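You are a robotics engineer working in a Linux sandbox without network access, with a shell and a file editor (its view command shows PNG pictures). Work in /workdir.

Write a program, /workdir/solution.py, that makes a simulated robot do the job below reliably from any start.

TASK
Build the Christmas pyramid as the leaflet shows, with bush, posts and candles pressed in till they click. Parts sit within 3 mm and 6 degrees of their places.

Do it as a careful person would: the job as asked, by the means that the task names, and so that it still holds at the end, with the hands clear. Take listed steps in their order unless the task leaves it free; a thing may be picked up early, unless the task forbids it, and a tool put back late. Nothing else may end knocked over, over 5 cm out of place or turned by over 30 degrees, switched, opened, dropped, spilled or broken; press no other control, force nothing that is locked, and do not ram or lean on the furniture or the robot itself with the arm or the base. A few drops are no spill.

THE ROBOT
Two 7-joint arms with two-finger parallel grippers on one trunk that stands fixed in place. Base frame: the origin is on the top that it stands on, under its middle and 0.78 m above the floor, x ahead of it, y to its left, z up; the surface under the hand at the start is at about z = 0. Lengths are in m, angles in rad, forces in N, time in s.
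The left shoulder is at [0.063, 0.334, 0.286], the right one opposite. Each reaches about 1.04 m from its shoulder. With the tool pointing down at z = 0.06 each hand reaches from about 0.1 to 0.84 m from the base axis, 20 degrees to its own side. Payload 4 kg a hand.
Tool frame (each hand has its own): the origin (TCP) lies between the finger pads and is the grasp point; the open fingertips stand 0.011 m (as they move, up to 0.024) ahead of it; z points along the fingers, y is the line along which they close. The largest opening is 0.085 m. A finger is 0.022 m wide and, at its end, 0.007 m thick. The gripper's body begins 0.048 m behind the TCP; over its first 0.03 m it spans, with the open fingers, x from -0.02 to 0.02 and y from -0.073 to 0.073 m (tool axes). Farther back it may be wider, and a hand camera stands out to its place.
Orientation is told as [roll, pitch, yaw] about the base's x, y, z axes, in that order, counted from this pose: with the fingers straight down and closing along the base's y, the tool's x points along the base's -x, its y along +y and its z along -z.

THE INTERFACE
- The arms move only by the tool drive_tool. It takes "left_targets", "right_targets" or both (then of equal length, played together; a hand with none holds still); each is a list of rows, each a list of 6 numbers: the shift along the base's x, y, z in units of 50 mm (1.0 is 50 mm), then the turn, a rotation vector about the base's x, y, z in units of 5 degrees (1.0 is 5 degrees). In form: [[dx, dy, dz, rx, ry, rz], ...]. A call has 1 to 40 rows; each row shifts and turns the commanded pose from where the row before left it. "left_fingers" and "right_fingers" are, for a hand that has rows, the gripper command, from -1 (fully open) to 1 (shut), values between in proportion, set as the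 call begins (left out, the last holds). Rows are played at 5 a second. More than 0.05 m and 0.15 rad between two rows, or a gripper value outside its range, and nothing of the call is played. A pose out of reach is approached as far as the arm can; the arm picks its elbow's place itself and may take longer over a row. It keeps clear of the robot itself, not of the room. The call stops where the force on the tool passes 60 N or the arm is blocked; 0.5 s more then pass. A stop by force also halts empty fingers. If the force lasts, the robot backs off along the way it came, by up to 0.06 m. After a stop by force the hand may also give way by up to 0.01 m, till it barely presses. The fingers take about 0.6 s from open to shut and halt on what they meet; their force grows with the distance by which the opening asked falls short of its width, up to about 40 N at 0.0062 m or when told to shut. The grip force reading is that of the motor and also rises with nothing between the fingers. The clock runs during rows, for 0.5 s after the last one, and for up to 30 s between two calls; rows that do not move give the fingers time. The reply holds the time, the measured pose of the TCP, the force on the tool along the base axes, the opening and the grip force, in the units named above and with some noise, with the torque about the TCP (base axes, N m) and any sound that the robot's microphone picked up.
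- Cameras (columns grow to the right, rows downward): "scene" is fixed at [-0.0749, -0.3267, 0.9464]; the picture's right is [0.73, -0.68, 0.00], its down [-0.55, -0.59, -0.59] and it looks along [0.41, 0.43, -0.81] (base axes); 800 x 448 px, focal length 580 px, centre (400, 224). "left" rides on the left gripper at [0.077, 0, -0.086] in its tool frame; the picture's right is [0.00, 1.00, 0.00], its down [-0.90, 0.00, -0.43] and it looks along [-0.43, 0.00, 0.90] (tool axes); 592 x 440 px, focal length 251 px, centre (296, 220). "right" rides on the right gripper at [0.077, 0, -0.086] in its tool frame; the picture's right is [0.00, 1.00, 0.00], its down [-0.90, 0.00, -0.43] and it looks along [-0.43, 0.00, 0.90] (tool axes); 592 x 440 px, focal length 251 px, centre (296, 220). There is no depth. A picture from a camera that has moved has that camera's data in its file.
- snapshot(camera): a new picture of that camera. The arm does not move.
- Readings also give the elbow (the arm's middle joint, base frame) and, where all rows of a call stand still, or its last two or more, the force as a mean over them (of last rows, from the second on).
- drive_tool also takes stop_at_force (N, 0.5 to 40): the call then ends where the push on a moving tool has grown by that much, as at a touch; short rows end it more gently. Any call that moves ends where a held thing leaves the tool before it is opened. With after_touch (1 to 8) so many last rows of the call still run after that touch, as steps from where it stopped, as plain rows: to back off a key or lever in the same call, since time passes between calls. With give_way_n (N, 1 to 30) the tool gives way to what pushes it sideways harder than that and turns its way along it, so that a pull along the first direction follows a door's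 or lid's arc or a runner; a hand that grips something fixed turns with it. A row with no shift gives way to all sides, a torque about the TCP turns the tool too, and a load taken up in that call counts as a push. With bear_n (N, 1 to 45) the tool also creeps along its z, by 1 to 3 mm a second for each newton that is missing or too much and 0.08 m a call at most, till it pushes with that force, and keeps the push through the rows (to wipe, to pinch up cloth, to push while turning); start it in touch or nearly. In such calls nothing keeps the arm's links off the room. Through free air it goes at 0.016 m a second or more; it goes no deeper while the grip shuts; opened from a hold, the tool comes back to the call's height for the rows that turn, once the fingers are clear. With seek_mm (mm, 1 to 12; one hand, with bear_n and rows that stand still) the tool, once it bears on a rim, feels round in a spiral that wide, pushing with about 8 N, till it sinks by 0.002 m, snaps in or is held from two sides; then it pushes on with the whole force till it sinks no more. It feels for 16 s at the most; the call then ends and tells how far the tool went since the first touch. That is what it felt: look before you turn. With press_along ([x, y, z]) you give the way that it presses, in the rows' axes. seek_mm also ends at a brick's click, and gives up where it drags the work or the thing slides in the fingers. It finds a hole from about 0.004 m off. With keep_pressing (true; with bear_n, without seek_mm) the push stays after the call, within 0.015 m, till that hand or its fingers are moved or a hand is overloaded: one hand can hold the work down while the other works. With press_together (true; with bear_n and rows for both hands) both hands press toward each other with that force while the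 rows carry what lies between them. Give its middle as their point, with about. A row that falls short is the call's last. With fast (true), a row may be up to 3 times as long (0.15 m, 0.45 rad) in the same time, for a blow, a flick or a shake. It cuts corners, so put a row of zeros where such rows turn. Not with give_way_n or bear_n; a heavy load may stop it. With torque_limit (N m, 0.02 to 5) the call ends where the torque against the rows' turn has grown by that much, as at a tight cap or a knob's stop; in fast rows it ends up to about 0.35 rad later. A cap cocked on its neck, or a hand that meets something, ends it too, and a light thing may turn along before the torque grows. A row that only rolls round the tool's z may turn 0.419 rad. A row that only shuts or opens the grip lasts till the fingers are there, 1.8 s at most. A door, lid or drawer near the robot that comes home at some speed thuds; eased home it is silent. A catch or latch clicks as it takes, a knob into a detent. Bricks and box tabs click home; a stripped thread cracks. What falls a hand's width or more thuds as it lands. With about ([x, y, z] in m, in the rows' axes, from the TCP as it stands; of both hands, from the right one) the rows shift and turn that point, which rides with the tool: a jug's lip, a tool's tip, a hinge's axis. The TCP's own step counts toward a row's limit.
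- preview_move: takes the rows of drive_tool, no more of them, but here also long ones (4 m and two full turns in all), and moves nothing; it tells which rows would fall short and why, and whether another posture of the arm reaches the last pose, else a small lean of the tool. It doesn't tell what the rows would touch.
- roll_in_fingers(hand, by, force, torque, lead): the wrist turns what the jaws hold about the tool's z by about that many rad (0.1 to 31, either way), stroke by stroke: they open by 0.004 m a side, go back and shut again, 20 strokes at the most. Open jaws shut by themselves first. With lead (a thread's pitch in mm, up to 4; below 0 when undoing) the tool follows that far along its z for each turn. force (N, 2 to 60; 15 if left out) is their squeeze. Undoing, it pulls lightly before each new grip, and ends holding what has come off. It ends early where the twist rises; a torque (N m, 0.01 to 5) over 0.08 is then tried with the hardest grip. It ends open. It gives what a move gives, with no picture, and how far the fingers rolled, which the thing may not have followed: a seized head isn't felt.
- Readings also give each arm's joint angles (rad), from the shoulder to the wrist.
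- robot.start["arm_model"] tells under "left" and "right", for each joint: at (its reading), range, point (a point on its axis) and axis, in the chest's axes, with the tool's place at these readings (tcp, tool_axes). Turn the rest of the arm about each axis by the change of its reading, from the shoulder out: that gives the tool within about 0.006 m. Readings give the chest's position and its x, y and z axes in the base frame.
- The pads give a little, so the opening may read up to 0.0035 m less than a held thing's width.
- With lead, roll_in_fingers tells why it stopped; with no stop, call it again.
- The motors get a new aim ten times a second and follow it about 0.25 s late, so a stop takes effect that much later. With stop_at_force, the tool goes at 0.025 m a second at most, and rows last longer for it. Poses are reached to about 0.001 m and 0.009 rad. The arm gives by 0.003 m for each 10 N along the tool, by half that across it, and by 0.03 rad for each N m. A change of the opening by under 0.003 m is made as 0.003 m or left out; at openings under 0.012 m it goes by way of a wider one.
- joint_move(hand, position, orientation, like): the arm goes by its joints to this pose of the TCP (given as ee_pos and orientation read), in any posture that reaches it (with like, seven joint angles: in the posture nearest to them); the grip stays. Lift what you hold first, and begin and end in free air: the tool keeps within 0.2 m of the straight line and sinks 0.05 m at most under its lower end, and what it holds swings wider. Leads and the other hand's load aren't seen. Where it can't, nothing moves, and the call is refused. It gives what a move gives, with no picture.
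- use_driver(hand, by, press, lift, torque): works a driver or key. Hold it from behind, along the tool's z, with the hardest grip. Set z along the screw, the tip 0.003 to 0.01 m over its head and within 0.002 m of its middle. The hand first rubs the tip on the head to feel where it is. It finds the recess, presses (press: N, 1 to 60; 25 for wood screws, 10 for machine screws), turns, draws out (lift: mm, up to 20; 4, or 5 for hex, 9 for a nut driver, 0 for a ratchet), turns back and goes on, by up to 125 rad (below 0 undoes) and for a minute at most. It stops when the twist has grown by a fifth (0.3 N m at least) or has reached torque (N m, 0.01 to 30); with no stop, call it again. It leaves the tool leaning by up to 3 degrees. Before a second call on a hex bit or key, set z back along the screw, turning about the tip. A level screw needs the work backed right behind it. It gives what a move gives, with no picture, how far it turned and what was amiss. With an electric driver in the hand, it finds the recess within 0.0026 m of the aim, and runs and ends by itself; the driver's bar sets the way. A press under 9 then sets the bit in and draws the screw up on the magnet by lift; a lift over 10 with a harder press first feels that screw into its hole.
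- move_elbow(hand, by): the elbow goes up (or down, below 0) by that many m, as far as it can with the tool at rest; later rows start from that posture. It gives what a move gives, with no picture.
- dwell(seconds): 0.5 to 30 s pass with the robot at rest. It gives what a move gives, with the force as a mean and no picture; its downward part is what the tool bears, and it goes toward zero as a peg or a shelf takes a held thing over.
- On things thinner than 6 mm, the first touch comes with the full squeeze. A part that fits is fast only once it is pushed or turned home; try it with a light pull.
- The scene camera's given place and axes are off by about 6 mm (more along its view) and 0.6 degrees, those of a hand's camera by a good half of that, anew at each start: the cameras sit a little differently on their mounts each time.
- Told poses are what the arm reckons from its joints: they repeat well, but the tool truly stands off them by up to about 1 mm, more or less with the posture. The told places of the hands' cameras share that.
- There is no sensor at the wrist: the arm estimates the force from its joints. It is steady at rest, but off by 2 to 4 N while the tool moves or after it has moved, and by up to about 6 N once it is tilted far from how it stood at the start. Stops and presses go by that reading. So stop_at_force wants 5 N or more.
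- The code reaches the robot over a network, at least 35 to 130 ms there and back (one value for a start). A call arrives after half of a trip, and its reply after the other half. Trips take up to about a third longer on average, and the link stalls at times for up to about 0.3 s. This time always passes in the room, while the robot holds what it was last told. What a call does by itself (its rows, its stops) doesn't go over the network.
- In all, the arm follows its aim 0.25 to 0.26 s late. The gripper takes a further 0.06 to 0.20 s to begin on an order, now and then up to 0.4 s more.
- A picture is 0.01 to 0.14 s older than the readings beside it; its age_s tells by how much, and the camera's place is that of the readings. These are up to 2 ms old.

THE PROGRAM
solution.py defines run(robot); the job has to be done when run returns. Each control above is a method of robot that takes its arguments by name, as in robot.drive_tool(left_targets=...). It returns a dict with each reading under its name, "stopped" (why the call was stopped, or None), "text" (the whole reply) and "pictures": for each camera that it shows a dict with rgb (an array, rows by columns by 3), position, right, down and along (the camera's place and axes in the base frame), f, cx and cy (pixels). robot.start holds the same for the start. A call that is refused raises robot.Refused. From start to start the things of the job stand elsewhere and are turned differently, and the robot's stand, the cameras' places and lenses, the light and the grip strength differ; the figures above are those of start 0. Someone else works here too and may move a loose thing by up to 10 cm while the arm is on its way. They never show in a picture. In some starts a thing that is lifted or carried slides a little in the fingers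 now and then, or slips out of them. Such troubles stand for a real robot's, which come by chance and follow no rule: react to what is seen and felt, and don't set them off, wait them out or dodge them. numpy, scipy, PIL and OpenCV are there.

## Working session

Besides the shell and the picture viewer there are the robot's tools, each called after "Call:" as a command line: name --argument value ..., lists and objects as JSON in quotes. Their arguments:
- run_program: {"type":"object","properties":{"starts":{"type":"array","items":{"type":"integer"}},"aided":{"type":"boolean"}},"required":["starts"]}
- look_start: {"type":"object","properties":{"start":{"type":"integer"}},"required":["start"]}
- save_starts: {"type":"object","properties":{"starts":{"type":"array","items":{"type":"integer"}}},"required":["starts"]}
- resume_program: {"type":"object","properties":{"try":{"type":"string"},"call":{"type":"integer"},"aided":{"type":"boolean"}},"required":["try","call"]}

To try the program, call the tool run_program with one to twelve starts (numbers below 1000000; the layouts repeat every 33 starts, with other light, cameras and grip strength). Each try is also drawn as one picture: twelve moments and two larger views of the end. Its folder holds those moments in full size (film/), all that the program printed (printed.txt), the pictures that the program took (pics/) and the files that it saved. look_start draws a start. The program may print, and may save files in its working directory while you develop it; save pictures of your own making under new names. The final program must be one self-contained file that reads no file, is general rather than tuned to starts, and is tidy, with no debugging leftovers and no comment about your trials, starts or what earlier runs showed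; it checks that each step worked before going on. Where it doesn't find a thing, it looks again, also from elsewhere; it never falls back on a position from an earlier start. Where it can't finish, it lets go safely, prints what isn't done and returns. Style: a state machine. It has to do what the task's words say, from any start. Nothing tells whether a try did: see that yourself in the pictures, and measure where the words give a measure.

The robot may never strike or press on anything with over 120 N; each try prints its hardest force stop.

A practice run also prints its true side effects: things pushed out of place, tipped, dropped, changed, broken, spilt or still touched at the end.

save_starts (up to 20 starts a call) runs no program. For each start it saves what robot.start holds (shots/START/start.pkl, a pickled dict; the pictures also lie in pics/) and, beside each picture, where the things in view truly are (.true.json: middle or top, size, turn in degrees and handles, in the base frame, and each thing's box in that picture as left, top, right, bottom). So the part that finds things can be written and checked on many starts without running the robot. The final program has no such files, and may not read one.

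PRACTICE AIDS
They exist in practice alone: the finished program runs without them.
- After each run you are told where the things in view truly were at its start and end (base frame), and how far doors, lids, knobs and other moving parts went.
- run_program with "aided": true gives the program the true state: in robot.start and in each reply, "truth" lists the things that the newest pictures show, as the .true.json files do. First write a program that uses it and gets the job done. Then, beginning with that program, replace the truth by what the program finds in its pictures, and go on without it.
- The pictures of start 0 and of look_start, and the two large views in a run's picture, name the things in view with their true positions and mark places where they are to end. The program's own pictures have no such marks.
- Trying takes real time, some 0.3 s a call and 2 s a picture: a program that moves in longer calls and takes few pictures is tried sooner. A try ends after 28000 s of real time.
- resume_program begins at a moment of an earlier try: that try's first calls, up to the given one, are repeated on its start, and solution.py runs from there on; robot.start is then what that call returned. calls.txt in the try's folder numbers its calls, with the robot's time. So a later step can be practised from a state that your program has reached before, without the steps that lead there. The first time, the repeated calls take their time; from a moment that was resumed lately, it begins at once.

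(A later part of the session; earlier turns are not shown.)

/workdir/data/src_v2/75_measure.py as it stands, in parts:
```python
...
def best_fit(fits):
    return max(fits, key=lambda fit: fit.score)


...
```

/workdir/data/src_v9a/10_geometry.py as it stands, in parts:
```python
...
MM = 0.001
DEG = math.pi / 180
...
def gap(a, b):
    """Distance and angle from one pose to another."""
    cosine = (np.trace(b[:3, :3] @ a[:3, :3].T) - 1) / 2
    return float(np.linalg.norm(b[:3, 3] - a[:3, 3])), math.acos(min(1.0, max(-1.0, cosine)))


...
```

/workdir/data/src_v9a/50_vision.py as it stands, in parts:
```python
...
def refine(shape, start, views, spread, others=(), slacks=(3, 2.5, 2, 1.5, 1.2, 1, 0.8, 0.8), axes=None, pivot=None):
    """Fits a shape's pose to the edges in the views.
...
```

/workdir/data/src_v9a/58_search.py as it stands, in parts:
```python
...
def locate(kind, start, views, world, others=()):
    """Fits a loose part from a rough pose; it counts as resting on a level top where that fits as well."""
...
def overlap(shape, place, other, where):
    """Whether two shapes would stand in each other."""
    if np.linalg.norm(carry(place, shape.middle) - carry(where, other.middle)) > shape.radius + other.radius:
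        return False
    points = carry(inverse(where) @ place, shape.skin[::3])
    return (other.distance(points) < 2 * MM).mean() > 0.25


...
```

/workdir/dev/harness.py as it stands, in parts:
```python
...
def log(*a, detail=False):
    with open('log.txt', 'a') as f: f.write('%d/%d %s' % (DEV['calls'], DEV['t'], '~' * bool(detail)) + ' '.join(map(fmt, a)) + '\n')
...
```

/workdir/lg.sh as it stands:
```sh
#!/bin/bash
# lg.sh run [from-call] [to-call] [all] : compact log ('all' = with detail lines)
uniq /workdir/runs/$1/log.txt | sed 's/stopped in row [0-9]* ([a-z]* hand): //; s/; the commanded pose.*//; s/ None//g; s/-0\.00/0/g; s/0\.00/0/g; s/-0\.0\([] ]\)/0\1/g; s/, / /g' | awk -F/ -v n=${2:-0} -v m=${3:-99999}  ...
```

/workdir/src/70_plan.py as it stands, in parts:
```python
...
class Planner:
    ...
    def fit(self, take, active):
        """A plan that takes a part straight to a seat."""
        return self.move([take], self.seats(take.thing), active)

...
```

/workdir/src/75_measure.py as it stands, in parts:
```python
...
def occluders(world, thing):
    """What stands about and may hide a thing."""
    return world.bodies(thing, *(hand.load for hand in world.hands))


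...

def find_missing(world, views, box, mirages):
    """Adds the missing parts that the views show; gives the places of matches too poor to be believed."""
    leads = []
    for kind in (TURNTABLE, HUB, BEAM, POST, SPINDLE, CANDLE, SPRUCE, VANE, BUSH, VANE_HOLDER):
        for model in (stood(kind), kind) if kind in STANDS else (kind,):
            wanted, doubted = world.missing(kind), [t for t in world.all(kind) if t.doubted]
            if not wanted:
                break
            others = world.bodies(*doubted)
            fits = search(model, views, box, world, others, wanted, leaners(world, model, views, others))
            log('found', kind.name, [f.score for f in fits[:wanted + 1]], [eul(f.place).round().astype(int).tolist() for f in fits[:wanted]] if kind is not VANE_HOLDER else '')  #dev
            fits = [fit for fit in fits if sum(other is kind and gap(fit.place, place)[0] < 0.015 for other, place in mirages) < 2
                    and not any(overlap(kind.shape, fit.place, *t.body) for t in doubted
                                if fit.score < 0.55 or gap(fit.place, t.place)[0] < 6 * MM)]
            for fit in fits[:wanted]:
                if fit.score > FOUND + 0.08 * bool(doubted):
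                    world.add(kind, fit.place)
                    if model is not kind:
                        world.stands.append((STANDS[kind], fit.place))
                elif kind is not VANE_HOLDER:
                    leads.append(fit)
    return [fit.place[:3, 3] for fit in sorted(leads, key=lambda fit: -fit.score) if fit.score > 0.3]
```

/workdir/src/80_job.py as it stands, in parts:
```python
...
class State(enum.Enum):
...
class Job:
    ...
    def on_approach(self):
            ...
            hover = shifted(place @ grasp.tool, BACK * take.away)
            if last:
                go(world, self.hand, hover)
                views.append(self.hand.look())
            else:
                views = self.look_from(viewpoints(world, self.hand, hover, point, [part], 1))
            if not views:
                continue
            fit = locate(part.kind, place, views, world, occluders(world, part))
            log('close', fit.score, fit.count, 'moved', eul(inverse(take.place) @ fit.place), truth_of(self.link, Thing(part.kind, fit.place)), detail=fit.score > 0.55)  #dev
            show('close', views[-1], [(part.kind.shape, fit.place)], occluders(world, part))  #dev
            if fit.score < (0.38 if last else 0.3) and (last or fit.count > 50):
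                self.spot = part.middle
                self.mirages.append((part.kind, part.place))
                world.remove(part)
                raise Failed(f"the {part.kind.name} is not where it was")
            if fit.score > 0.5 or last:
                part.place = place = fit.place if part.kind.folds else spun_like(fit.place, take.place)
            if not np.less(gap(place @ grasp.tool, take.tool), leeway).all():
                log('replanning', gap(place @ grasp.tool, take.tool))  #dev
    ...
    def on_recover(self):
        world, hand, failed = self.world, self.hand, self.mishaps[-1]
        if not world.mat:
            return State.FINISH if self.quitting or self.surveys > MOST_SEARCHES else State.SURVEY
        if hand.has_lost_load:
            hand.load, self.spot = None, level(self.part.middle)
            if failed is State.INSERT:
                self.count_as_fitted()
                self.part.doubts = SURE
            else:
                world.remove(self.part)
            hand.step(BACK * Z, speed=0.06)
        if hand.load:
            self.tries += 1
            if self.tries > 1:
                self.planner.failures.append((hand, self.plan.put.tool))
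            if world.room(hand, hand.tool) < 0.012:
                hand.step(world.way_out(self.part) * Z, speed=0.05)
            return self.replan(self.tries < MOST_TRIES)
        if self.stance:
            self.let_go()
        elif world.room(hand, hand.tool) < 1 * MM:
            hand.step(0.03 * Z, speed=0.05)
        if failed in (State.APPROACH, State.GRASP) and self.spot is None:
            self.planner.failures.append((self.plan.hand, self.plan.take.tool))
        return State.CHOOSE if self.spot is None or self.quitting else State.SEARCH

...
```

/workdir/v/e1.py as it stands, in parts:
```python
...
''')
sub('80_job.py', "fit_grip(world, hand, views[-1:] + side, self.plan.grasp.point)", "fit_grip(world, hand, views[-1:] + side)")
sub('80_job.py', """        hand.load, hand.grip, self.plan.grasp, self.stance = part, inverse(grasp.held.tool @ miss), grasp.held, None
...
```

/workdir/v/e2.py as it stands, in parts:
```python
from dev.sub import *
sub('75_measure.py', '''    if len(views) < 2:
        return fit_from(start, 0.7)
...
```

View /workdir/v/a.jpg

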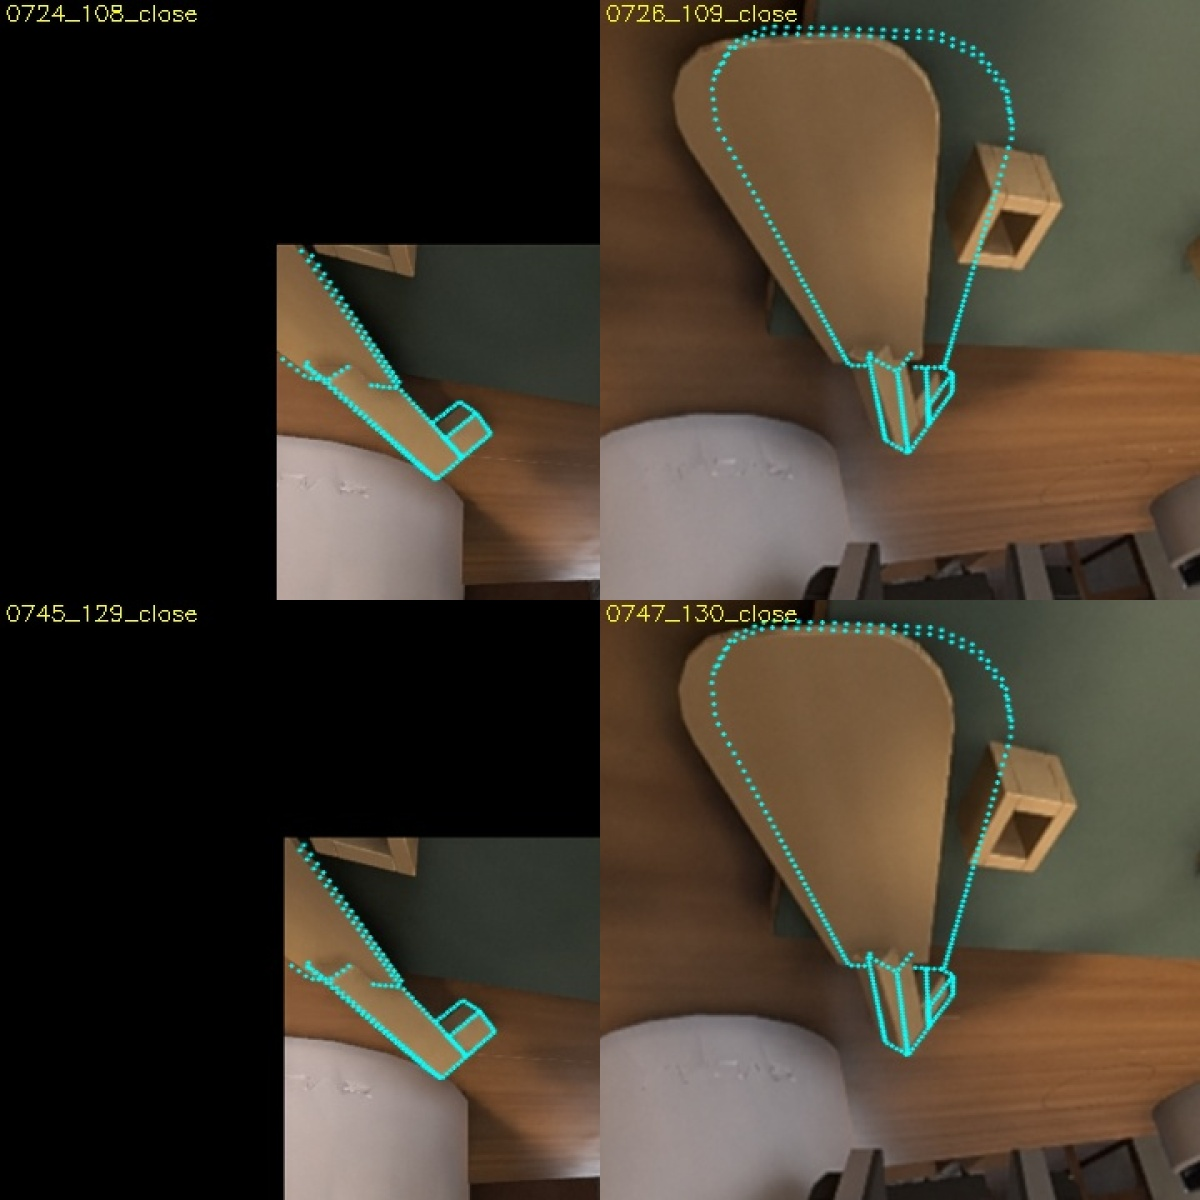

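```bash
cd /workdir && cat > v/e3.py <<'E'
from dev.sub import *
sub('80_job.py', '''            fit = locate(part.kind, place, views, world, occluders(world, part))
''', '''            fit = best_fit(locate(part.kind, start, views, world, occluders(world, part)) for start in (take.place, place)[:1 + last])
''')
sub('80_job.py', "if failed in (State.APPROACH, State.GRASP) and self.spot is None:", "if failed in (State.APPROACH, State.GRASP):")
sub('75_measure.py', '''            fits = [fit for fit in fits if sum(other is kind and gap(fit.place, place)[0] < 0.015 for other, place in mirages) < 2
                    and not any(overlap(kind.shape, fit.place, *t.body) for t in doubted
                                if fit.score < 0.55 or gap(fit.place, t.place)[0] < 6 * MM)]
''', '''            fits = [fit for fit in fits if credible(kind, fit, doubted, mirages)]
''')
sub('75_measure.py', '''def find_missing(''', '''def credible(kind, fit, doubted, mirages):
    """Whether a fit is neither a part that may still be in its seat nor one that has often proved false from near by."""
    strong = fit.score > 0.55
    if any(overlap(kind.shape, fit.place, *t.body) for t in doubted if not strong or gap(fit.place, t.place)[0] < 6 * MM):
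        return False
    return sum(other is kind and gap(fit.place, place)[0] < 0.015 for other, place in mirages) < (5 if strong else 2)


def find_missing(''')
E
python3 v/e3.py; ./build.sh dev; for a in "201 hub" "207 bush" "208 turntable"; do set -- $a; ./lg.sh 032_start$1 52 99999 all | grep -B6 -A22 'fingers missed' | grep -vE 'flip|said|-- |holder' | cut -c1-150 | head -16; echo; done
```

```text
2772 solution.py
524/844 ~cost 1.59 0.14 0.74
524/844 PLAN hub left seat 0 cost 0.14 0.74 grasp (0 0 45 0 0 0) take (454 270 54 0 0 120) 33 put (360 121 229 0 0 60) 33
530/856 ~close 0.84 636.67 moved [-0.01 -0.74 0.01 -0.01 0.01 0.27] 
532/858 close 0.39 1298.54 moved [-0.01 -0.75 -0.07 -0.01 0 0.30] 
535/862 ~grasped 0 of 17.20 [0.69 0.13 -1.04 -0.12 0 -0.35] [-0.40 -1.20 -1.30]
535/862 FAILED GRASP the fingers missed the hub
537/866 ~cost 0.75 0.10 0.65
537/866 PLAN hub left seat 0 cost 0.10 0.65 grasp (0 0 45 0 0 30) take (455 271 54 0 0 150) 33 put (360 121 229 0 0 90) 33
540/869 close 0.01 614.11 moved [0.38 0.61 0.32 0.01 0 2.34] 
540/869 FAILED APPROACH the hub is not where it was
548/891 ~foot 0.68 817.80 [360.1 120.5 8.8 0 0.2 0.0]
548/891 ~seat? spindle 0 True 0.60 341.48 [-0.07 0.71 0.16 0.30 0.05 -0.01] 
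548/891 ~turntable 0.74 565.16 [360.3 120.5 57.6 -0.2 -0.1 -58.5] 
548/891 ~seat? turntable 0 True 0.74 566.88 [-0.03 -0.16 0.82 -0.21 -0.04 -0.26] 
548/891 ~seat? spruce 2 True 0.68 27.82 [-0.36 1.44 0.14 -1.25 0.06 0] 
548/891 ~seat? spruce 1 True 0.60 340.86 [0.81 -0.30 0.36 -0.07 -0.44 0] 

54/124 ~close 0.97 62.28 moved [-0.40 0.70 2.00 -1.09 1.33 -0.15] 
56/126 ~close 0.84 160.36 moved [-0.13 1.03 -0.70 -0.02 -0.03 1.65] 
59/130 ~grasped 0 of 19.80 [-0.38 0.58 -0.85 -0.13 0.02 0.15] [-0.1 0.5 3.9]
59/130 FAILED GRASP the fingers missed the bush
61/134 ~cost 1.80 0.05 1.75
61/134 PLAN bush right seat 0 cost 0.05 1.75 grasp (0 0 35 0 0 0) take (326 66 44 0 0 -76) 36 put (360 -80 63 0 0 -45) 36
64/140 close 0.01 79.47 moved [-1.05 -0.66 0.32 0 0.03 -0.07] 
64/140 FAILED APPROACH the bush is not where it was
72/164 ~foot 0.77 1732.35 [360.6 -79.6 7.6 0.1 0.0 -0.1]
72/164 found bush (0.84 0.26) ((240 95 8 0 0 5))
72/164 ~cost 1.83 0.05 1.78
72/164 PLAN bush right seat 0 cost 0.05 1.78 grasp (0 0 35 0 0 0) take (240 95 43 0 0 -40) 36 put (361 -80 63 0 0 -60) 36
75/173 ~close 0.97 62.27 moved [-0.69 0.88 2.98 1.28 1.75 0.14] 

117/224 ~cost 3.71 0.39 1.22
117/224 PLAN turntable right seat 0 cost 0.39 1.22 grasp (-7 -12 36 0 -42 60) take (245 -106 47 0 -42 -74) 36 put (345 119 91 0 -42 0) 36
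122/238 ~close 0.81 321.00 moved [0.11 0.04 -2.56 0.01 0.01 -0.11] 
124/240 ~close 0.79 781.24 moved [0.09 0.07 -2.50 0.01 0 -0.14] 
127/245 ~grasped 0 of 20 [0.35 0.28 -0.37 0.20 0.08 0.07] [1.20 -0.10 2.20]
127/245 FAILED GRASP the fingers missed the turntable
129/248 ~cost 3.73 0.77 1.30
129/248 PLAN turntable right seat 0 cost 0.77 1.30 grasp (15 0 34 0 50 0) take (245 -104 42 0 50 106) 36 put (366 105 89 0 50 -60) 36
132/259 close 0.03 292.85 moved [0.76 1.70 0.86 -0.03 -0.02 1.04] 
132/259 FAILED APPROACH the turntable is not where it was
140/281 ~foot 0.62 848.09 [359.1 119.8 8.8 0.0 0.0 0.1]
140/281 ~seat? spindle 0 True 0.70 317.75 [0.25 0.36 -0.09 0.08 -0.13 0] 
140/281 found turntable (0.77 0.15) ((223 -201 9 0 0 107))
140/281 ~cost 2.81 0.32 1.09
140/281 PLAN turntable right seat 0 cost 0.32 1.09 grasp (-7 -12 36 0 -42 60) take (219 -189 45 0 -42 -73) 36 put (346 120 93 0 -42 0) 36
143/289 ~close 0.82 336.00 moved [0.39 0.30 -1.10 0.02 0.01 -0.11] 
```

```bash
cd /workdir && cat > v/e4.py <<'E'
from dev.sub import *
sub('80_job.py', '''            fit = best_fit(locate(part.kind, start, views, world, occluders(world, part)) for start in (take.place, place)[:1 + last])
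''', '''            others = occluders(world, part)
            fit = best_fit(locate(part.kind, start, views, world, others) for start in (take.place, place)[:1 + last])
            latest = refine(part.kind.shape, fit.place, views[-1:], [0.5 * MM] * 3 + [1 * DEG] * 3, others, (1, 0.8))
''')
sub('80_job.py', "log('close', fit.score, fit.count, 'moved'", "log('close', fit.score, fit.count, 'latest', latest.score, latest.count, 'moved'")
sub('80_job.py', "if fit.score < (0.38 if last else 0.3) and (last or fit.count > 50):", "if last and fit.score < 0.38 or latest.count > 50 and latest.score < 0.25:")
E
python3 v/e4.py; ./build.sh dev
```

```text
2774 solution.py
```

Call:
resume_program --try "032_start202" --call 718

```text
start 202: the program ran to its end; ended at 1241 s after 50 calls; force stops 0; side effects: none; picture: runs/033_start202/film.png
truly, at the start (base frame, m): pyramid foot middle [0.36, -0.08, 0.025], turned -90.0 degrees; steel spindle middle [0.47, -0.33, 0.097], turned -90.0 degrees; white turntable middle [0.222, -0.422, 0.023], turned 128.0 degrees; turned spruce middle [0.372, -0.218, 0.038], turned 11.0 degrees; turned spruce middle [0.377, -0.29, 0.038], turned -165.0 degrees; turned spruce middle [0.493, -0.429, 0.038], turned 133.0 degrees; cross beam middle [0.18, -0.086, 0.015], turned 91.0 degrees; red hub middle [0.455, 0.07, 0.027], turned -90.0 degrees; wooden vane middle [0.339, 0.369, 0.007], turned 74.0 degrees; wooden vane middle [0.253, 0.216, 0.022], turned -90.0 degrees; wooden vane middle [0.253, 0.15, 0.022], turned -90.0 degrees; wooden vane middle [0.175, 0.299, 0.012], turned -60.0 degrees; wooden vane middle [0.413, 0.216, 0.022], turned -90.0 degrees; wooden vane middle [0.413, 0.15, 0.022], turned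 -90.0 degrees; brass bush middle [0.259, 0.097, 0.021], turned -136.0 degrees; turned post middle [0.47, -0.21, 0.083], turned -90.0 degrees
truly, at the end (base frame, m): pyramid foot middle [0.36, -0.08, 0.025], turned -90.0 degrees; white turntable middle [0.36, -0.079, 0.071], turned 30.0 degrees; turned spruce middle [0.378, -0.048, 0.092], turned 32.0 degrees; turned spruce middle [0.324, -0.079, 0.092], turned 1.0 degrees; turned spruce middle [0.378, -0.111, 0.092], turned -167.0 degrees; cross beam middle [0.36, -0.079, 0.167], turned 90.0 degrees; red hub middle [0.361, -0.08, 0.202], turned -91.0 degrees; wooden vane middle [0.325, -0.138, 0.201], turned 149.0 degrees; wooden vane middle [0.328, -0.02, 0.201], turned 29.0 degrees; wooden vane middle [0.293, -0.079, 0.201], turned 89.0 degrees; wooden vane middle [0.396, -0.021, 0.201], turned -31.0 degrees; wooden vane middle [0.429, -0.08, 0.201], turned -91.0 degrees; wooden vane middle [0.394, -0.139, 0.201], turned -151.0 degrees; turned post middle [0.36, -0.012, 0.103], turned -84.0 degrees; turned post middle [0.36, -0.148, 0.103], turned -2.0 degrees; pyramid candle middle [0.43, -0.026, 0.065], turned -36.0 degrees
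the pyramid is built
cpu 11 real 1367
```

Call:
run_program --starts '[212,213,214,215,216,217,218,219,220,221,222,223]'

```text
start 212: the program ran to its end; ended at 1252 s after 770 calls; force stops 0; side effects: none; picture: runs/034_start212/film.png
truly, at the start (base frame, m): pyramid foot middle [0.36, 0.12, 0.025], turned -90.0 degrees; steel spindle middle [0.47, -0.13, 0.097], turned -90.0 degrees; white turntable middle [0.442, -0.223, 0.023], turned -90.0 degrees; turned spruce middle [0.382, -0.019, 0.038], turned -105.0 degrees; turned spruce middle [0.374, -0.074, 0.038], turned 140.0 degrees; turned spruce middle [0.269, -0.11, 0.038], turned -79.0 degrees; cross beam middle [0.166, 0.175, 0.015], turned 97.0 degrees; red hub middle [0.391, 0.275, 0.027], turned -95.0 degrees; wooden vane middle [0.185, 0.506, 0.015], turned -178.0 degrees; wooden vane middle [0.253, 0.416, 0.022], turned -90.0 degrees; wooden vane middle [0.253, 0.35, 0.022], turned -90.0 degrees; wooden vane middle [0.334, 0.561, 0.01], turned 134.0 degrees; wooden vane middle [0.413, 0.416, 0.022], turned -90.0 degrees; wooden vane middle [0.413, 0.35, 0.022], turned -90.0 degrees; brass bush middle [0.27, 0.275, 0.021], turned -90.0 degrees; turned post middle [0.47, -0.01, 0.083], turned -90.0 degrees
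truly, at the end (base frame, m): pyramid foot middle [0.361, 0.12, 0.025], turned -90.0 degrees; white turntable middle [0.361, 0.12, 0.071], turned 30.0 degrees; turned spruce middle [0.325, 0.12, 0.092], turned 14.0 degrees; turned spruce middle [0.378, 0.089, 0.092], turned -131.0 degrees; turned spruce middle [0.379, 0.151, 0.092], turned -49.0 degrees; cross beam middle [0.361, 0.12, 0.167], turned -90.0 degrees; red hub middle [0.361, 0.12, 0.202], turned 151.0 degrees; wooden vane middle [0.429, 0.122, 0.201], turned -89.0 degrees; wooden vane middle [0.325, 0.178, 0.202], turned 31.0 degrees; wooden vane middle [0.393, 0.18, 0.201], turned -29.0 degrees; wooden vane middle [0.328, 0.061, 0.201], turned 151.0 degrees; wooden vane middle [0.396, 0.062, 0.201], turned -149.0 degrees; wooden vane middle [0.293, 0.118, 0.201], turned 91.0 degrees; turned post middle [0.361, 0.052, 0.103], turned -87.0 degrees; turned post middle [0.361, 0.188, 0.103], turned -50.0 degrees; pyramid candle middle [0.43, 0.066, 0.065], turned -89.0 degrees
the pyramid is built
cpu 163 real 1911

start 213: the program ran to its end; ended at 1241 s after 802 calls; force stops 0; side effects: none; picture: runs/034_start213/film.png
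truly, at the start (base frame, m): pyramid foot middle [0.36, -0.08, 0.025], turned -90.0 degrees; steel spindle middle [0.47, -0.33, 0.097], turned -90.0 degrees; white turntable middle [0.527, -0.421, 0.02], turned 3.0 degrees; turned spruce middle [0.375, -0.235, 0.038], turned -75.0 degrees; turned spruce middle [0.429, -0.239, 0.038], turned 93.0 degrees; turned spruce middle [0.2, -0.368, 0.038], turned -148.0 degrees; cross beam middle [0.162, -0.13, 0.015], turned -39.0 degrees; red hub middle [0.402, 0.079, 0.027], turned -101.0 degrees; wooden vane middle [0.365, 0.382, 0.007], turned -115.0 degrees; wooden vane middle [0.253, 0.216, 0.022], turned -90.0 degrees; wooden vane middle [0.253, 0.15, 0.022], turned -90.0 degrees; wooden vane middle [0.185, 0.386, 0.007], turned 62.0 degrees; wooden vane middle [0.413, 0.216, 0.022], turned -90.0 degrees; wooden vane middle [0.413, 0.15, 0.022], turned -90.0 degrees; brass bush middle [0.343, 0.098, 0.021], turned 163.0 degrees; turned post middle [0.47, -0.21, 0.083], turned -90.0 degrees
truly, at the end (base frame, m): pyramid foot middle [0.361, -0.08, 0.025], turned -90.0 degrees; white turntable middle [0.361, -0.079, 0.071], turned 30.0 degrees; turned spruce middle [0.379, -0.111, 0.092], turned -150.0 degrees; turned spruce middle [0.325, -0.08, 0.092], turned 94.0 degrees; turned spruce middle [0.379, -0.048, 0.092], turned -44.0 degrees; cross beam middle [0.361, -0.08, 0.167], turned -90.0 degrees; red hub middle [0.361, -0.079, 0.202], turned -91.0 degrees; wooden vane middle [0.293, -0.078, 0.202], turned 89.0 degrees; wooden vane middle [0.326, -0.138, 0.202], turned 149.0 degrees; wooden vane middle [0.394, -0.139, 0.201], turned -151.0 degrees; wooden vane middle [0.396, -0.021, 0.201], turned -31.0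 degrees; wooden vane middle [0.429, -0.08, 0.2], turned -91.0 degrees; wooden vane middle [0.328, -0.02, 0.201], turned 29.0 degrees; turned post middle [0.361, -0.012, 0.103], turned -57.0 degrees; turned post middle [0.361, -0.148, 0.103], turned -49.0 degrees; pyramid candle middle [0.291, -0.134, 0.065], turned 26.0 degrees
the pyramid is built
cpu 167 real 1914

start 214: the program ran to its end; ended at 1254 s after 782 calls; force stops 0; side effects: none; picture: runs/034_start214/film.png
truly, at the start (base frame, m): pyramid foot middle [0.36, 0.12, 0.025], turned -90.0 degrees; steel spindle middle [0.47, -0.13, 0.097], turned -90.0 degrees; white turntable middle [0.486, -0.229, 0.023], turned 3.0 degrees; turned spruce middle [0.402, -0.032, 0.038], turned -90.0 degrees; turned spruce middle [0.402, -0.084, 0.038], turned -90.0 degrees; turned spruce middle [0.242, -0.169, 0.038], turned 164.0 degrees; cross beam middle [0.163, 0.053, 0.015], turned -72.0 degrees; red hub middle [0.455, 0.27, 0.027], turned -90.0 degrees; wooden vane middle [0.253, 0.482, 0.022], turned -90.0 degrees; wooden vane middle [0.253, 0.416, 0.022], turned -90.0 degrees; wooden vane middle [0.253, 0.35, 0.022], turned -90.0 degrees; wooden vane middle [0.501, 0.517, 0.007], turned -141.0 degrees; wooden vane middle [0.262, 0.575, 0.007], turned 132.0 degrees; wooden vane middle [0.413, 0.35, 0.022], turned -90.0 degrees; brass bush middle [0.301, 0.287, 0.021], turned 39.0 degrees; turned post middle [0.47, -0.01, 0.083], turned -90.0 degrees
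truly, at the end (base frame, m): pyramid foot middle [0.36, 0.12, 0.025], turned -90.0 degrees; steel spindle middle [0.36, 0.12, 0.12], turned -31.0 degrees; white turntable middle [0.361, 0.12, 0.071], turned -89.0 degrees; turned spruce middle [0.379, 0.089, 0.092], turned 17.0 degrees; turned spruce middle [0.325, 0.119, 0.092], turned -121.0 degrees; turned spruce middle [0.379, 0.151, 0.092], turned -134.0 degrees; cross beam middle [0.361, 0.12, 0.167], turned -90.0 degrees; red hub middle [0.36, 0.12, 0.202], turned -90.0 degrees; wooden vane middle [0.394, 0.179, 0.202], turned -30.0 degrees; wooden vane middle [0.292, 0.12, 0.2], turned 90.0 degrees; wooden vane middle [0.326, 0.179, 0.201], turned 30.0 degrees; wooden vane middle [0.428, 0.12, 0.202], turned -90.0 degrees; wooden vane middle [0.327, 0.061, 0.2], turned 150.0 degrees; wooden vane middle [0.395, 0.061, 0.201], turned -150.0 degrees; turned post middle [0.36, 0.188, 0.103], turned -102.0 degrees; turned post middle [0.36, 0.052, 0.103], turned -59.0 degrees
the pyramid is built
cpu 157 real 1872

start 215: the program ran to its end; ended at 1192 s after 740 calls; force stops 0; side effects: none; picture: runs/034_start215/film.png
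truly, at the start (base frame, m): pyramid foot middle [0.36, -0.08, 0.025], turned -90.0 degrees; steel spindle middle [0.47, -0.33, 0.097], turned -90.0 degrees; white turntable middle [0.477, -0.423, 0.023], turned -88.0 degrees; turned spruce middle [0.402, -0.232, 0.038], turned -90.0 degrees; turned spruce middle [0.402, -0.284, 0.038], turned -90.0 degrees; turned spruce middle [0.218, -0.416, 0.038], turned 79.0 degrees; cross beam middle [0.163, -0.055, 0.015], turned -66.0 degrees; red hub middle [0.455, 0.07, 0.027], turned -90.0 degrees; wooden vane middle [0.429, 0.384, 0.007], turned 9.0 degrees; wooden vane middle [0.253, 0.216, 0.022], turned -90.0 degrees; wooden vane middle [0.253, 0.15, 0.022], turned -90.0 degrees; wooden vane middle [0.413, 0.282, 0.022], turned -90.0 degrees; wooden vane middle [0.413, 0.216, 0.022], turned -90.0 degrees; wooden vane middle [0.413, 0.15, 0.022], turned -90.0 degrees; brass bush middle [0.257, 0.101, 0.021], turned -169.0 degrees; turned post middle [0.47, -0.21, 0.083], turned -90.0 degrees
truly, at the end (base frame, m): pyramid foot middle [0.36, -0.08, 0.025], turned -90.0 degrees; steel spindle middle [0.36, -0.08, 0.12], turned -31.0 degrees; white turntable middle [0.361, -0.08, 0.071], turned 29.0 degrees; turned spruce middle [0.325, -0.079, 0.092], turned -60.0 degrees; turned spruce middle [0.378, -0.111, 0.092], turned -76.0 degrees; turned spruce middle [0.379, -0.049, 0.092], turned -176.0 degrees; cross beam middle [0.361, -0.079, 0.167], turned -90.0 degrees; red hub middle [0.361, -0.08, 0.202], turned -90.0 degrees; wooden vane middle [0.429, -0.08, 0.2], turned -90.0 degrees; wooden vane middle [0.327, -0.021, 0.202], turned 30.0 degrees; wooden vane middle [0.395, -0.021, 0.201], turned -30.0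 degrees; wooden vane middle [0.293, -0.08, 0.202], turned 90.0 degrees; wooden vane middle [0.394, -0.139, 0.2], turned -150.0 degrees; wooden vane middle [0.326, -0.138, 0.201], turned 150.0 degrees; turned post middle [0.36, -0.012, 0.103], turned -85.0 degrees; turned post middle [0.36, -0.148, 0.103], turned -17.0 degrees
the pyramid is built
cpu 162 real 1847

start 216: the program ran to its end; ended at 1227 s after 777 calls; force stops 0; side effects: none; picture: runs/034_start216/film.png
truly, at the start (base frame, m): pyramid foot middle [0.36, -0.08, 0.025], turned -90.0 degrees; steel spindle middle [0.47, -0.33, 0.097], turned -90.0 degrees; white turntable middle [0.519, -0.425, 0.021], turned 16.0 degrees; turned spruce middle [0.402, -0.232, 0.038], turned -90.0 degrees; turned spruce middle [0.402, -0.284, 0.038], turned -90.0 degrees; cross beam middle [0.15, -0.048, 0.013], turned -80.0 degrees; red hub middle [0.455, 0.07, 0.027], turned -90.0 degrees; wooden vane middle [0.284, 0.364, 0.007], turned -127.0 degrees; wooden vane middle [0.253, 0.216, 0.022], turned -90.0 degrees; wooden vane middle [0.135, 0.221, 0.008], turned -9.0 degrees; wooden vane middle [0.436, 0.396, 0.007], turned 18.0 degrees; wooden vane middle [0.413, 0.216, 0.022], turned -90.0 degrees; wooden vane middle [0.413, 0.15, 0.022], turned -90.0 degrees; brass bush middle [0.265, 0.109, 0.021], turned 10.0 degrees; turned post middle [0.47, -0.21, 0.083], turned -90.0 degrees; turned post middle [0.47, -0.27, 0.083], turned -90.0 degrees
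truly, at the end (base frame, m): pyramid foot middle [0.36, -0.079, 0.025], turned -90.0 degrees; steel spindle middle [0.36, -0.079, 0.12], turned -30.0 degrees; white turntable middle [0.361, -0.079, 0.071], turned -90.0 degrees; turned spruce middle [0.325, -0.079, 0.092], turned -62.0 degrees; turned spruce middle [0.378, -0.11, 0.092], turned -75.0 degrees; turned spruce middle [0.379, -0.048, 0.092], turned 170.0 degrees; cross beam middle [0.36, -0.079, 0.167], turned -90.0 degrees; red hub middle [0.36, -0.079, 0.202], turned -91.0 degrees; wooden vane middle [0.328, -0.02, 0.201], turned 29.0 degrees; wooden vane middle [0.393, -0.139, 0.201], turned -151.0 degrees; wooden vane middle [0.292, -0.078, 0.201], turned 89.0 degrees; wooden vane middle [0.325, -0.137, 0.201], turned 149.0 degrees; wooden vane middle [0.396, -0.021, 0.201], turned -31.0 degrees; wooden vane middle [0.428, -0.081, 0.201], turned -91.0 degrees; turned post middle [0.36, -0.011, 0.103], turned -79.0 degrees; turned post middle [0.36, -0.147, 0.103], turned -70.0 degrees
the pyramid is built
cpu 157 real 1855

start 217: the program ran to its end; ended at 1175 s after 746 calls; force stops 0; side effects: none; picture: runs/034_start217/film.png
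truly, at the start (base frame, m): pyramid foot middle [0.36, -0.08, 0.025], turned -90.0 degrees; steel spindle middle [0.47, -0.33, 0.097], turned -90.0 degrees; white turntable middle [0.503, -0.455, 0.023], turned -90.0 degrees; turned spruce middle [0.402, -0.232, 0.038], turned -90.0 degrees; turned spruce middle [0.402, -0.284, 0.038], turned -90.0 degrees; red hub middle [0.424, 0.073, 0.027], turned 176.0 degrees; wooden vane middle [0.274, 0.374, 0.007], turned 131.0 degrees; wooden vane middle [0.253, 0.216, 0.022], turned -90.0 degrees; wooden vane middle [0.253, 0.15, 0.022], turned -90.0 degrees; wooden vane middle [0.507, 0.36, 0.008], turned -163.0 degrees; wooden vane middle [0.464, 0.231, 0.012], turned 92.0 degrees; wooden vane middle [0.413, 0.15, 0.022], turned -90.0 degrees; brass bush middle [0.345, 0.097, 0.021], turned -75.0 degrees; turned post middle [0.47, -0.21, 0.083], turned -90.0 degrees; turned post middle [0.47, -0.27, 0.083], turned -90.0 degrees; pyramid candle middle [0.335, -0.245, 0.045], turned -90.0 degrees
truly, at the end (base frame, m): pyramid foot middle [0.36, -0.08, 0.025], turned -90.0 degrees; steel spindle middle [0.36, -0.08, 0.12], turned -60.0 degrees; white turntable middle [0.36, -0.079, 0.071], turned 149.0 degrees; turned spruce middle [0.325, -0.079, 0.092], turned -60.0 degrees; turned spruce middle [0.378, -0.111, 0.092], turned -77.0 degrees; turned spruce middle [0.379, -0.048, 0.092], turned 33.0 degrees; cross beam middle [0.36, -0.08, 0.167], turned -90.0 degrees; red hub middle [0.36, -0.079, 0.202], turned -153.0 degrees; wooden vane middle [0.428, -0.083, 0.201], turned -93.0 degrees; wooden vane middle [0.292, -0.076, 0.201], turned 87.0 degrees; wooden vane middle [0.391, -0.14, 0.202], turned -153.0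 degrees; wooden vane middle [0.323, -0.136, 0.202], turned 147.0 degrees; wooden vane middle [0.397, -0.022, 0.201], turned -33.0 degrees; wooden vane middle [0.329, -0.019, 0.2], turned 27.0 degrees; turned post middle [0.36, -0.012, 0.103], turned -78.0 degrees; turned post middle [0.36, -0.148, 0.103], turned -22.0 degrees
the pyramid is built
cpu 150 real 1783

start 218: the program ran to its end; ended at 369 s after 156 calls; force stops 0; side effects: none; picture: runs/034_start218/film.png
truly, at the start (base frame, m): pyramid foot middle [0.36, 0.12, 0.025], turned -90.0 degrees; steel spindle middle [0.47, -0.13, 0.097], turned -90.0 degrees; white turntable middle [0.442, -0.223, 0.023], turned -90.0 degrees; turned spruce middle [0.377, -0.028, 0.038], turned -99.0 degrees; turned spruce middle [0.421, -0.051, 0.038], turned 2.0 degrees; turned spruce middle [0.281, -0.184, 0.038], turned -8.0 degrees; cross beam middle [0.104, 0.237, 0.011], turned 9.0 degrees; red hub middle [0.455, 0.27, 0.027], turned -90.0 degrees; wooden vane middle [0.253, 0.482, 0.022], turned -90.0 degrees; wooden vane middle [0.253, 0.416, 0.022], turned -90.0 degrees; wooden vane middle [0.253, 0.35, 0.022], turned -90.0 degrees; wooden vane middle [0.207, 0.587, 0.007], turned 56.0 degrees; wooden vane middle [0.413, 0.416, 0.022], turned -90.0 degrees; wooden vane middle [0.413, 0.35, 0.022], turned -90.0 degrees; brass bush middle [0.355, 0.294, 0.021], turned -51.0 degrees; turned post middle [0.47, -0.01, 0.083], turned -90.0 degrees
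truly, at the end (base frame, m): pyramid foot middle [0.36, 0.12, 0.025], turned -90.0 degrees; steel spindle middle [0.072, 0.054, 0.006], turned 161.0 degrees; white turntable middle [0.442, -0.223, 0.023], turned -90.0 degrees; turned spruce middle [0.363, -0.107, 0.02], turned -116.0 degrees; turned spruce middle [0.436, -0.01, 0.02], turned -10.0 degrees; turned spruce middle [0.281, -0.184, 0.038], turned -8.0 degrees; cross beam middle [0.104, 0.237, 0.011], turned 9.0 degrees; red hub middle [0.455, 0.27, 0.027], turned -90.0 degrees; wooden vane middle [0.253, 0.482, 0.022], turned -90.0 degrees; wooden vane middle [0.253, 0.416, 0.022], turned -90.0 degrees; wooden vane middle [0.253, 0.35, 0.022], turned -90.0 degrees; wooden vane middle [0.207, 0.587, 0.007], turned 56.0 degrees; wooden vane middle [0.413, 0.416, 0.022], turned -90.0 degrees; wooden vane middle [0.413, 0.35, 0.022], turned -90.0 degrees; brass bush middle [0.36, 0.12, 0.041], turned -43.0 degrees; turned post middle [0.47, -0.01, 0.083], turned -90.0 degrees
not done: spindle, turntable, spruce, spruce, spruce, post, post, beam, candle, candle, candle, candle, hub, vane, vane, vane, vane, vane, vane
cpu 113 real 805

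start 219: the program ran to its end; ended at 1255 s after 760 calls; force stops 0; side effects: none; picture: runs/034_start219/film.png
truly, at the start (base frame, m): pyramid foot middle [0.36, -0.08, 0.025], turned -90.0 degrees; steel spindle middle [0.47, -0.33, 0.097], turned -90.0 degrees; white turntable middle [0.442, -0.423, 0.023], turned -90.0 degrees; turned spruce middle [0.402, -0.232, 0.038], turned -90.0 degrees; turned spruce middle [0.421, -0.288, 0.038], turned 78.0 degrees; turned spruce middle [0.267, -0.491, 0.029], turned -125.0 degrees; cross beam middle [0.165, -0.165, 0.015], turned 50.0 degrees; red hub middle [0.455, 0.07, 0.027], turned -90.0 degrees; wooden vane middle [0.253, 0.282, 0.022], turned -90.0 degrees; wooden vane middle [0.253, 0.216, 0.022], turned -90.0 degrees; wooden vane middle [0.253, 0.15, 0.022], turned -90.0 degrees; wooden vane middle [0.257, 0.373, 0.007], turned -97.0 degrees; wooden vane middle [0.477, 0.371, 0.007], turned -77.0 degrees; wooden vane middle [0.413, 0.15, 0.022], turned -90.0 degrees; brass bush middle [0.255, 0.093, 0.021], turned 88.0 degrees; turned post middle [0.47, -0.21, 0.083], turned -90.0 degrees
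truly, at the end (base frame, m): pyramid foot middle [0.361, -0.079, 0.025], turned -90.0 degrees; white turntable middle [0.361, -0.079, 0.071], turned 29.0 degrees; turned spruce middle [0.325, -0.078, 0.092], turned -72.0 degrees; turned spruce middle [0.379, -0.048, 0.092], turned -117.0 degrees; turned spruce middle [0.378, -0.11, 0.092], turned 144.0 degrees; cross beam middle [0.361, -0.079, 0.167], turned -90.0 degrees; red hub middle [0.361, -0.079, 0.202], turned -90.0 degrees; wooden vane middle [0.327, -0.138, 0.201], turned 150.0 degrees; wooden vane middle [0.327, -0.02, 0.201], turned 30.0 degrees; wooden vane middle [0.394, -0.138, 0.201], turned -150.0 degrees; wooden vane middle [0.429, -0.079, 0.201], turned -90.0 degrees; wooden vane middle [0.293, -0.079, 0.201], turned 90.0 degrees; wooden vane middle [0.395, -0.021, 0.201], turned -30.0 degrees; turned post middle [0.361, -0.147, 0.103], turned -1.0 degrees; turned post middle [0.361, -0.011, 0.103], turned -102.0 degrees; pyramid candle middle [0.43, -0.025, 0.065], turned -85.0 degrees
the pyramid is built
cpu 160 real 1881

start 220: the program ran to its end; ended at 1166 s after 777 calls; force stops 0; side effects: none; picture: runs/034_start220/film.png
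truly, at the start (base frame, m): pyramid foot middle [0.36, 0.02, 0.025], turned -90.0 degrees; steel spindle middle [0.47, -0.23, 0.097], turned -90.0 degrees; white turntable middle [0.508, -0.32, 0.023], turned 95.0 degrees; turned spruce middle [0.402, -0.132, 0.038], turned -90.0 degrees; turned spruce middle [0.402, -0.184, 0.038], turned -90.0 degrees; turned spruce middle [0.293, -0.207, 0.038], turned -46.0 degrees; cross beam middle [0.207, -0.097, 0.015], turned -81.0 degrees; red hub middle [0.455, 0.17, 0.027], turned -90.0 degrees; wooden vane middle [0.212, 0.467, 0.011], turned -174.0 degrees; wooden vane middle [0.253, 0.316, 0.022], turned -90.0 degrees; wooden vane middle [0.253, 0.25, 0.022], turned -90.0 degrees; wooden vane middle [0.461, 0.424, 0.011], turned 111.0 degrees; wooden vane middle [0.413, 0.316, 0.022], turned -90.0 degrees; wooden vane middle [0.413, 0.25, 0.022], turned -90.0 degrees; brass bush middle [0.27, 0.175, 0.021], turned -90.0 degrees; turned post middle [0.47, -0.11, 0.083], turned -90.0 degrees
truly, at the end (base frame, m): pyramid foot middle [0.36, 0.02, 0.025], turned -90.0 degrees; steel spindle middle [0.36, 0.02, 0.12], turned -80.0 degrees; white turntable middle [0.361, 0.02, 0.071], turned -90.0 degrees; turned spruce middle [0.379, 0.051, 0.092], turned -179.0 degrees; turned spruce middle [0.325, 0.02, 0.092], turned -30.0 degrees; turned spruce middle [0.378, -0.011, 0.092], turned -76.0 degrees; cross beam middle [0.361, 0.02, 0.167], turned -90.0 degrees; red hub middle [0.361, 0.02, 0.202], turned -89.0 degrees; wooden vane middle [0.395, -0.038, 0.201], turned -149.0 degrees; wooden vane middle [0.429, 0.022, 0.201], turned -89.0 degrees; wooden vane middle [0.394, 0.08, 0.2], turned -29.0 degrees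; wooden vane middle [0.326, 0.079, 0.2], turned 31.0 degrees; wooden vane middle [0.293, 0.02, 0.201], turned 91.0 degrees; wooden vane middle [0.328, -0.039, 0.202], turned 151.0 degrees; turned post middle [0.36, 0.088, 0.103], turned -145.0 degrees; turned post middle [0.36, -0.048, 0.103], turned -74.0 degrees
the pyramid is built
cpu 166 real 1816

start 221: the program ran to its end; ended at 1251 s after 770 calls; force stops 0; side effects: none; picture: runs/034_start221/film.png
truly, at the start (base frame, m): pyramid foot middle [0.36, 0.12, 0.025], turned -90.0 degrees; steel spindle middle [0.47, -0.13, 0.097], turned -90.0 degrees; white turntable middle [0.442, -0.223, 0.023], turned -90.0 degrees; turned spruce middle [0.38, -0.022, 0.038], turned 170.0 degrees; turned spruce middle [0.402, -0.084, 0.038], turned -90.0 degrees; turned spruce middle [0.247, -0.119, 0.038], turned -178.0 degrees; cross beam middle [0.162, 0.149, 0.015], turned -96.0 degrees; red hub middle [0.419, 0.279, 0.027], turned 15.0 degrees; wooden vane middle [0.19, 0.565, 0.007], turned 112.0 degrees; wooden vane middle [0.253, 0.416, 0.022], turned -90.0 degrees; wooden vane middle [0.253, 0.35, 0.022], turned -90.0 degrees; wooden vane middle [0.346, 0.543, 0.007], turned 73.0 degrees; wooden vane middle [0.413, 0.416, 0.022], turned -90.0 degrees; wooden vane middle [0.413, 0.35, 0.022], turned -90.0 degrees; brass bush middle [0.325, 0.302, 0.021], turned 103.0 degrees; turned post middle [0.47, -0.01, 0.083], turned -90.0 degrees
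truly, at the end (base frame, m): pyramid foot middle [0.36, 0.12, 0.025], turned -90.0 degrees; steel spindle middle [0.36, 0.12, 0.12], turned -121.0 degrees; white turntable middle [0.361, 0.12, 0.071], turned 30.0 degrees; turned spruce middle [0.325, 0.121, 0.092], turned -43.0 degrees; turned spruce middle [0.379, 0.151, 0.092], turned 120.0 degrees; turned spruce middle [0.379, 0.088, 0.092], turned -147.0 degrees; cross beam middle [0.361, 0.12, 0.167], turned -90.0 degrees; red hub middle [0.36, 0.12, 0.202], turned -89.0 degrees; wooden vane middle [0.326, 0.179, 0.202], turned 31.0 degrees; wooden vane middle [0.292, 0.119, 0.201], turned 91.0 degrees; wooden vane middle [0.395, 0.062, 0.201], turned -149.0 degrees; wooden vane middle [0.428, 0.121, 0.201], turned -89.0 degrees; wooden vane middle [0.394, 0.179, 0.202], turned -29.0 degrees; wooden vane middle [0.327, 0.061, 0.201], turned 151.0 degrees; turned post middle [0.36, 0.052, 0.103], turned -137.0 degrees; turned post middle [0.36, 0.188, 0.103], turned -102.0 degrees
the pyramid is built
cpu 156 real 1924

start 222: the program ran to its end; ended at 1173 s after 760 calls; force stops 0; side effects: none; picture: runs/034_start222/film.png
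truly, at the start (base frame, m): pyramid foot middle [0.36, -0.08, 0.025], turned -90.0 degrees; steel spindle middle [0.47, -0.33, 0.097], turned -90.0 degrees; white turntable middle [0.423, -0.403, 0.023], turned -90.0 degrees; turned spruce middle [0.402, -0.232, 0.038], turned -90.0 degrees; turned spruce middle [0.402, -0.284, 0.038], turned -90.0 degrees; turned spruce middle [0.273, -0.376, 0.038], turned -149.0 degrees; cross beam middle [0.147, -0.162, 0.013], turned -119.0 degrees; red hub middle [0.446, 0.111, 0.027], turned 25.0 degrees; wooden vane middle [0.327, 0.313, 0.011], turned 177.0 degrees; wooden vane middle [0.131, 0.197, 0.007], turned -174.0 degrees; wooden vane middle [0.253, 0.15, 0.022], turned -90.0 degrees; wooden vane middle [0.413, 0.282, 0.022], turned -90.0 degrees; wooden vane middle [0.413, 0.216, 0.022], turned -90.0 degrees; wooden vane middle [0.268, 0.313, 0.011], turned 174.0 degrees; brass bush middle [0.335, 0.079, 0.021], turned 86.0 degrees; turned post middle [0.47, -0.21, 0.083], turned -90.0 degrees
truly, at the end (base frame, m): pyramid foot middle [0.36, -0.08, 0.025], turned -90.0 degrees; white turntable middle [0.361, -0.08, 0.071], turned -90.0 degrees; turned spruce middle [0.325, -0.08, 0.092], turned -60.0 degrees; turned spruce middle [0.379, -0.11, 0.092], turned -75.0 degrees; turned spruce middle [0.379, -0.048, 0.092], turned -89.0 degrees; cross beam middle [0.36, -0.08, 0.167], turned 90.0 degrees; red hub middle [0.361, -0.08, 0.202], turned 28.0 degrees; wooden vane middle [0.397, -0.022, 0.201], turned -32.0 degrees; wooden vane middle [0.429, -0.082, 0.2], turned -92.0 degrees; wooden vane middle [0.393, -0.14, 0.201], turned -152.0 degrees; wooden vane middle [0.325, -0.137, 0.202], turned 148.0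 degrees; wooden vane middle [0.329, -0.02, 0.202], turned 28.0 degrees; wooden vane middle [0.293, -0.077, 0.202], turned 88.0 degrees; turned post middle [0.36, -0.012, 0.103], turned -79.0 degrees; turned post middle [0.361, -0.148, 0.103], turned -61.0 degrees; pyramid candle middle [0.43, -0.025, 0.065], turned -66.0 degrees
the pyramid is built
cpu 149 real 1760

start 223: the program ran to its end; ended at 463 s after 121 calls; force stops 0; side effects: none; picture: runs/034_start223/film.png
truly, at the start (base frame, m): pyramid foot middle [0.36, -0.08, 0.025], turned -90.0 degrees; steel spindle middle [0.47, -0.33, 0.097], turned -90.0 degrees; white turntable middle [0.53, -0.43, 0.02], turned -92.0 degrees; turned spruce middle [0.379, -0.241, 0.038], turned 100.0 degrees; turned spruce middle [0.429, -0.258, 0.038], turned 76.0 degrees; turned spruce middle [0.25, -0.465, 0.038], turned 126.0 degrees; cross beam middle [0.145, -0.034, 0.013], turned 70.0 degrees; red hub middle [0.455, 0.07, 0.027], turned -90.0 degrees; wooden vane middle [0.182, 0.355, 0.011], turned 152.0 degrees; wooden vane middle [0.189, 0.215, 0.018], turned -105.0 degrees; wooden vane middle [0.253, 0.15, 0.022], turned -90.0 degrees; wooden vane middle [0.32, 0.371, 0.008], turned -151.0 degrees; wooden vane middle [0.413, 0.216, 0.022], turned -90.0 degrees; wooden vane middle [0.413, 0.15, 0.022], turned -90.0 degrees; brass bush middle [0.342, 0.07, 0.021], turned -112.0 degrees; turned post middle [0.47, -0.21, 0.083], turned -90.0 degrees
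truly, at the end (base frame, m): pyramid foot middle [0.36, -0.08, 0.025], turned -90.0 degrees; steel spindle middle [0.47, -0.33, 0.097], turned -90.0 degrees; white turntable middle [0.53, -0.43, 0.02], turned -92.0 degrees; turned spruce middle [0.379, -0.241, 0.038], turned 100.0 degrees; turned spruce middle [0.429, -0.258, 0.038], turned 76.0 degrees; turned spruce middle [0.25, -0.465, 0.038], turned 126.0 degrees; cross beam middle [0.145, -0.034, 0.013], turned 70.0 degrees; red hub middle [0.455, 0.07, 0.027], turned -90.0 degrees; wooden vane middle [0.182, 0.355, 0.011], turned 152.0 degrees; wooden vane middle [0.189, 0.215, 0.018], turned -105.0 degrees; wooden vane middle [0.253, 0.15, 0.022], turned -90.0 degrees; wooden vane middle [0.32, 0.371, 0.008], turned -151.0 degrees; wooden vane middle [0.413, 0.216, 0.022], turned -90.0 degrees; wooden vane middle [0.413, 0.15, 0.022], turned -90.0 degrees; brass bush middle [0.379, -0.057, 0.039], turned 95.0 degrees; turned post middle [0.47, -0.21, 0.083], turned -90.0 degrees
not done: bush, spindle, turntable, spruce, spruce, spruce, post, post, beam, candle, candle, candle, candle, hub, vane, vane, vane, vane, vane, vane
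cpu 209 real 948
```

```bash
cd /workdir; ./lg.sh 034_start218 76 | grep -v holder | cut -c1-170 | head -40; echo; ./lg.sh 034_start223 52 | grep -v holder | cut -c1-170 | tail -32
```

```text
83/172 FITTED bush 0  askew 0
83/172 PLAN spindle left seat 0 cost 0.09 0.02 grasp (0 0 129 0 0 0) take (470 -130 139 0 0 135) 24 put (360 118 160 0 0 -180) 24
95/195   ! drive_tool the held thing left the tool
96/197 FAILED ALIGN the spindle slipped out
103/213 gone spruce 0.06 291.89 [376.1 -28.2 10.4 0 0.0 0.0]
103/213 gone spruce 0.05 308.18 [419.9 -51.3 9.9 0 0 -0.8]
103/213 found spindle (0.33 0.25) ((637 -89 1 1 1 -12))
103/213 found spindle (0.65 0.53) ((447 -124 20 -98 70 35))
103/213 found spruce (0.63 0.48 0.32) ((438 -40 24 -144 81 -47) (387 -123 23 178 85 -33))
103/213 PLAN spindle right seat 0 cost 2.24 1.33 grasp (23 0 87 0 62 0) take (388 -59 39 0 -31 -48) 24 put (365 95 119 0 62 -75) 24
117/251   ! joint_move stopped (right hand): the held thing left the tool
118/253 FAILED ALIGN the spindle slipped out
125/276 gone beam 0.30 459.66 [103.4 235.8 4.0 1.1 -3.3 9.3]
125/276 found beam (0.71 0.38) ((104 239 6 0 -3 9))
125/276 found spindle (0.26 0.16) ((30 -36 0 -4 0 29))
125/276 found spindle (0.64 0.25) ((50 -29 17 100 63 174))
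125/276 said no way to take a spindle to its place
127/289 skipped view the right hand has no clear way
132/297 said no way to take a spindle to its place
138/315 said no way to take a spindle to its place
142/325 said no way to take a spindle to its place
146/336 said no way to take a spindle to its place
150/346 said no way to take a spindle to its place
154/356 said no way to take a spindle to its place

62/143   ! joint_move stopped (right hand): the held thing left the tool
63/145 FAILED ALIGN the bush slipped out
72/172 found bush (0.45 0.09) ((390 -55 36 41 87 -137))
72/172 said no way to take a bush to its place
80/218 said no way to take a bush to its place
88/263 said no way to take a bush to its place
96/306 said no way to take a bush to its place
104/350 said no way to take a bush to its place
112/396 said no way to take a bush to its place
120/437 said no way to take a bush to its place
```

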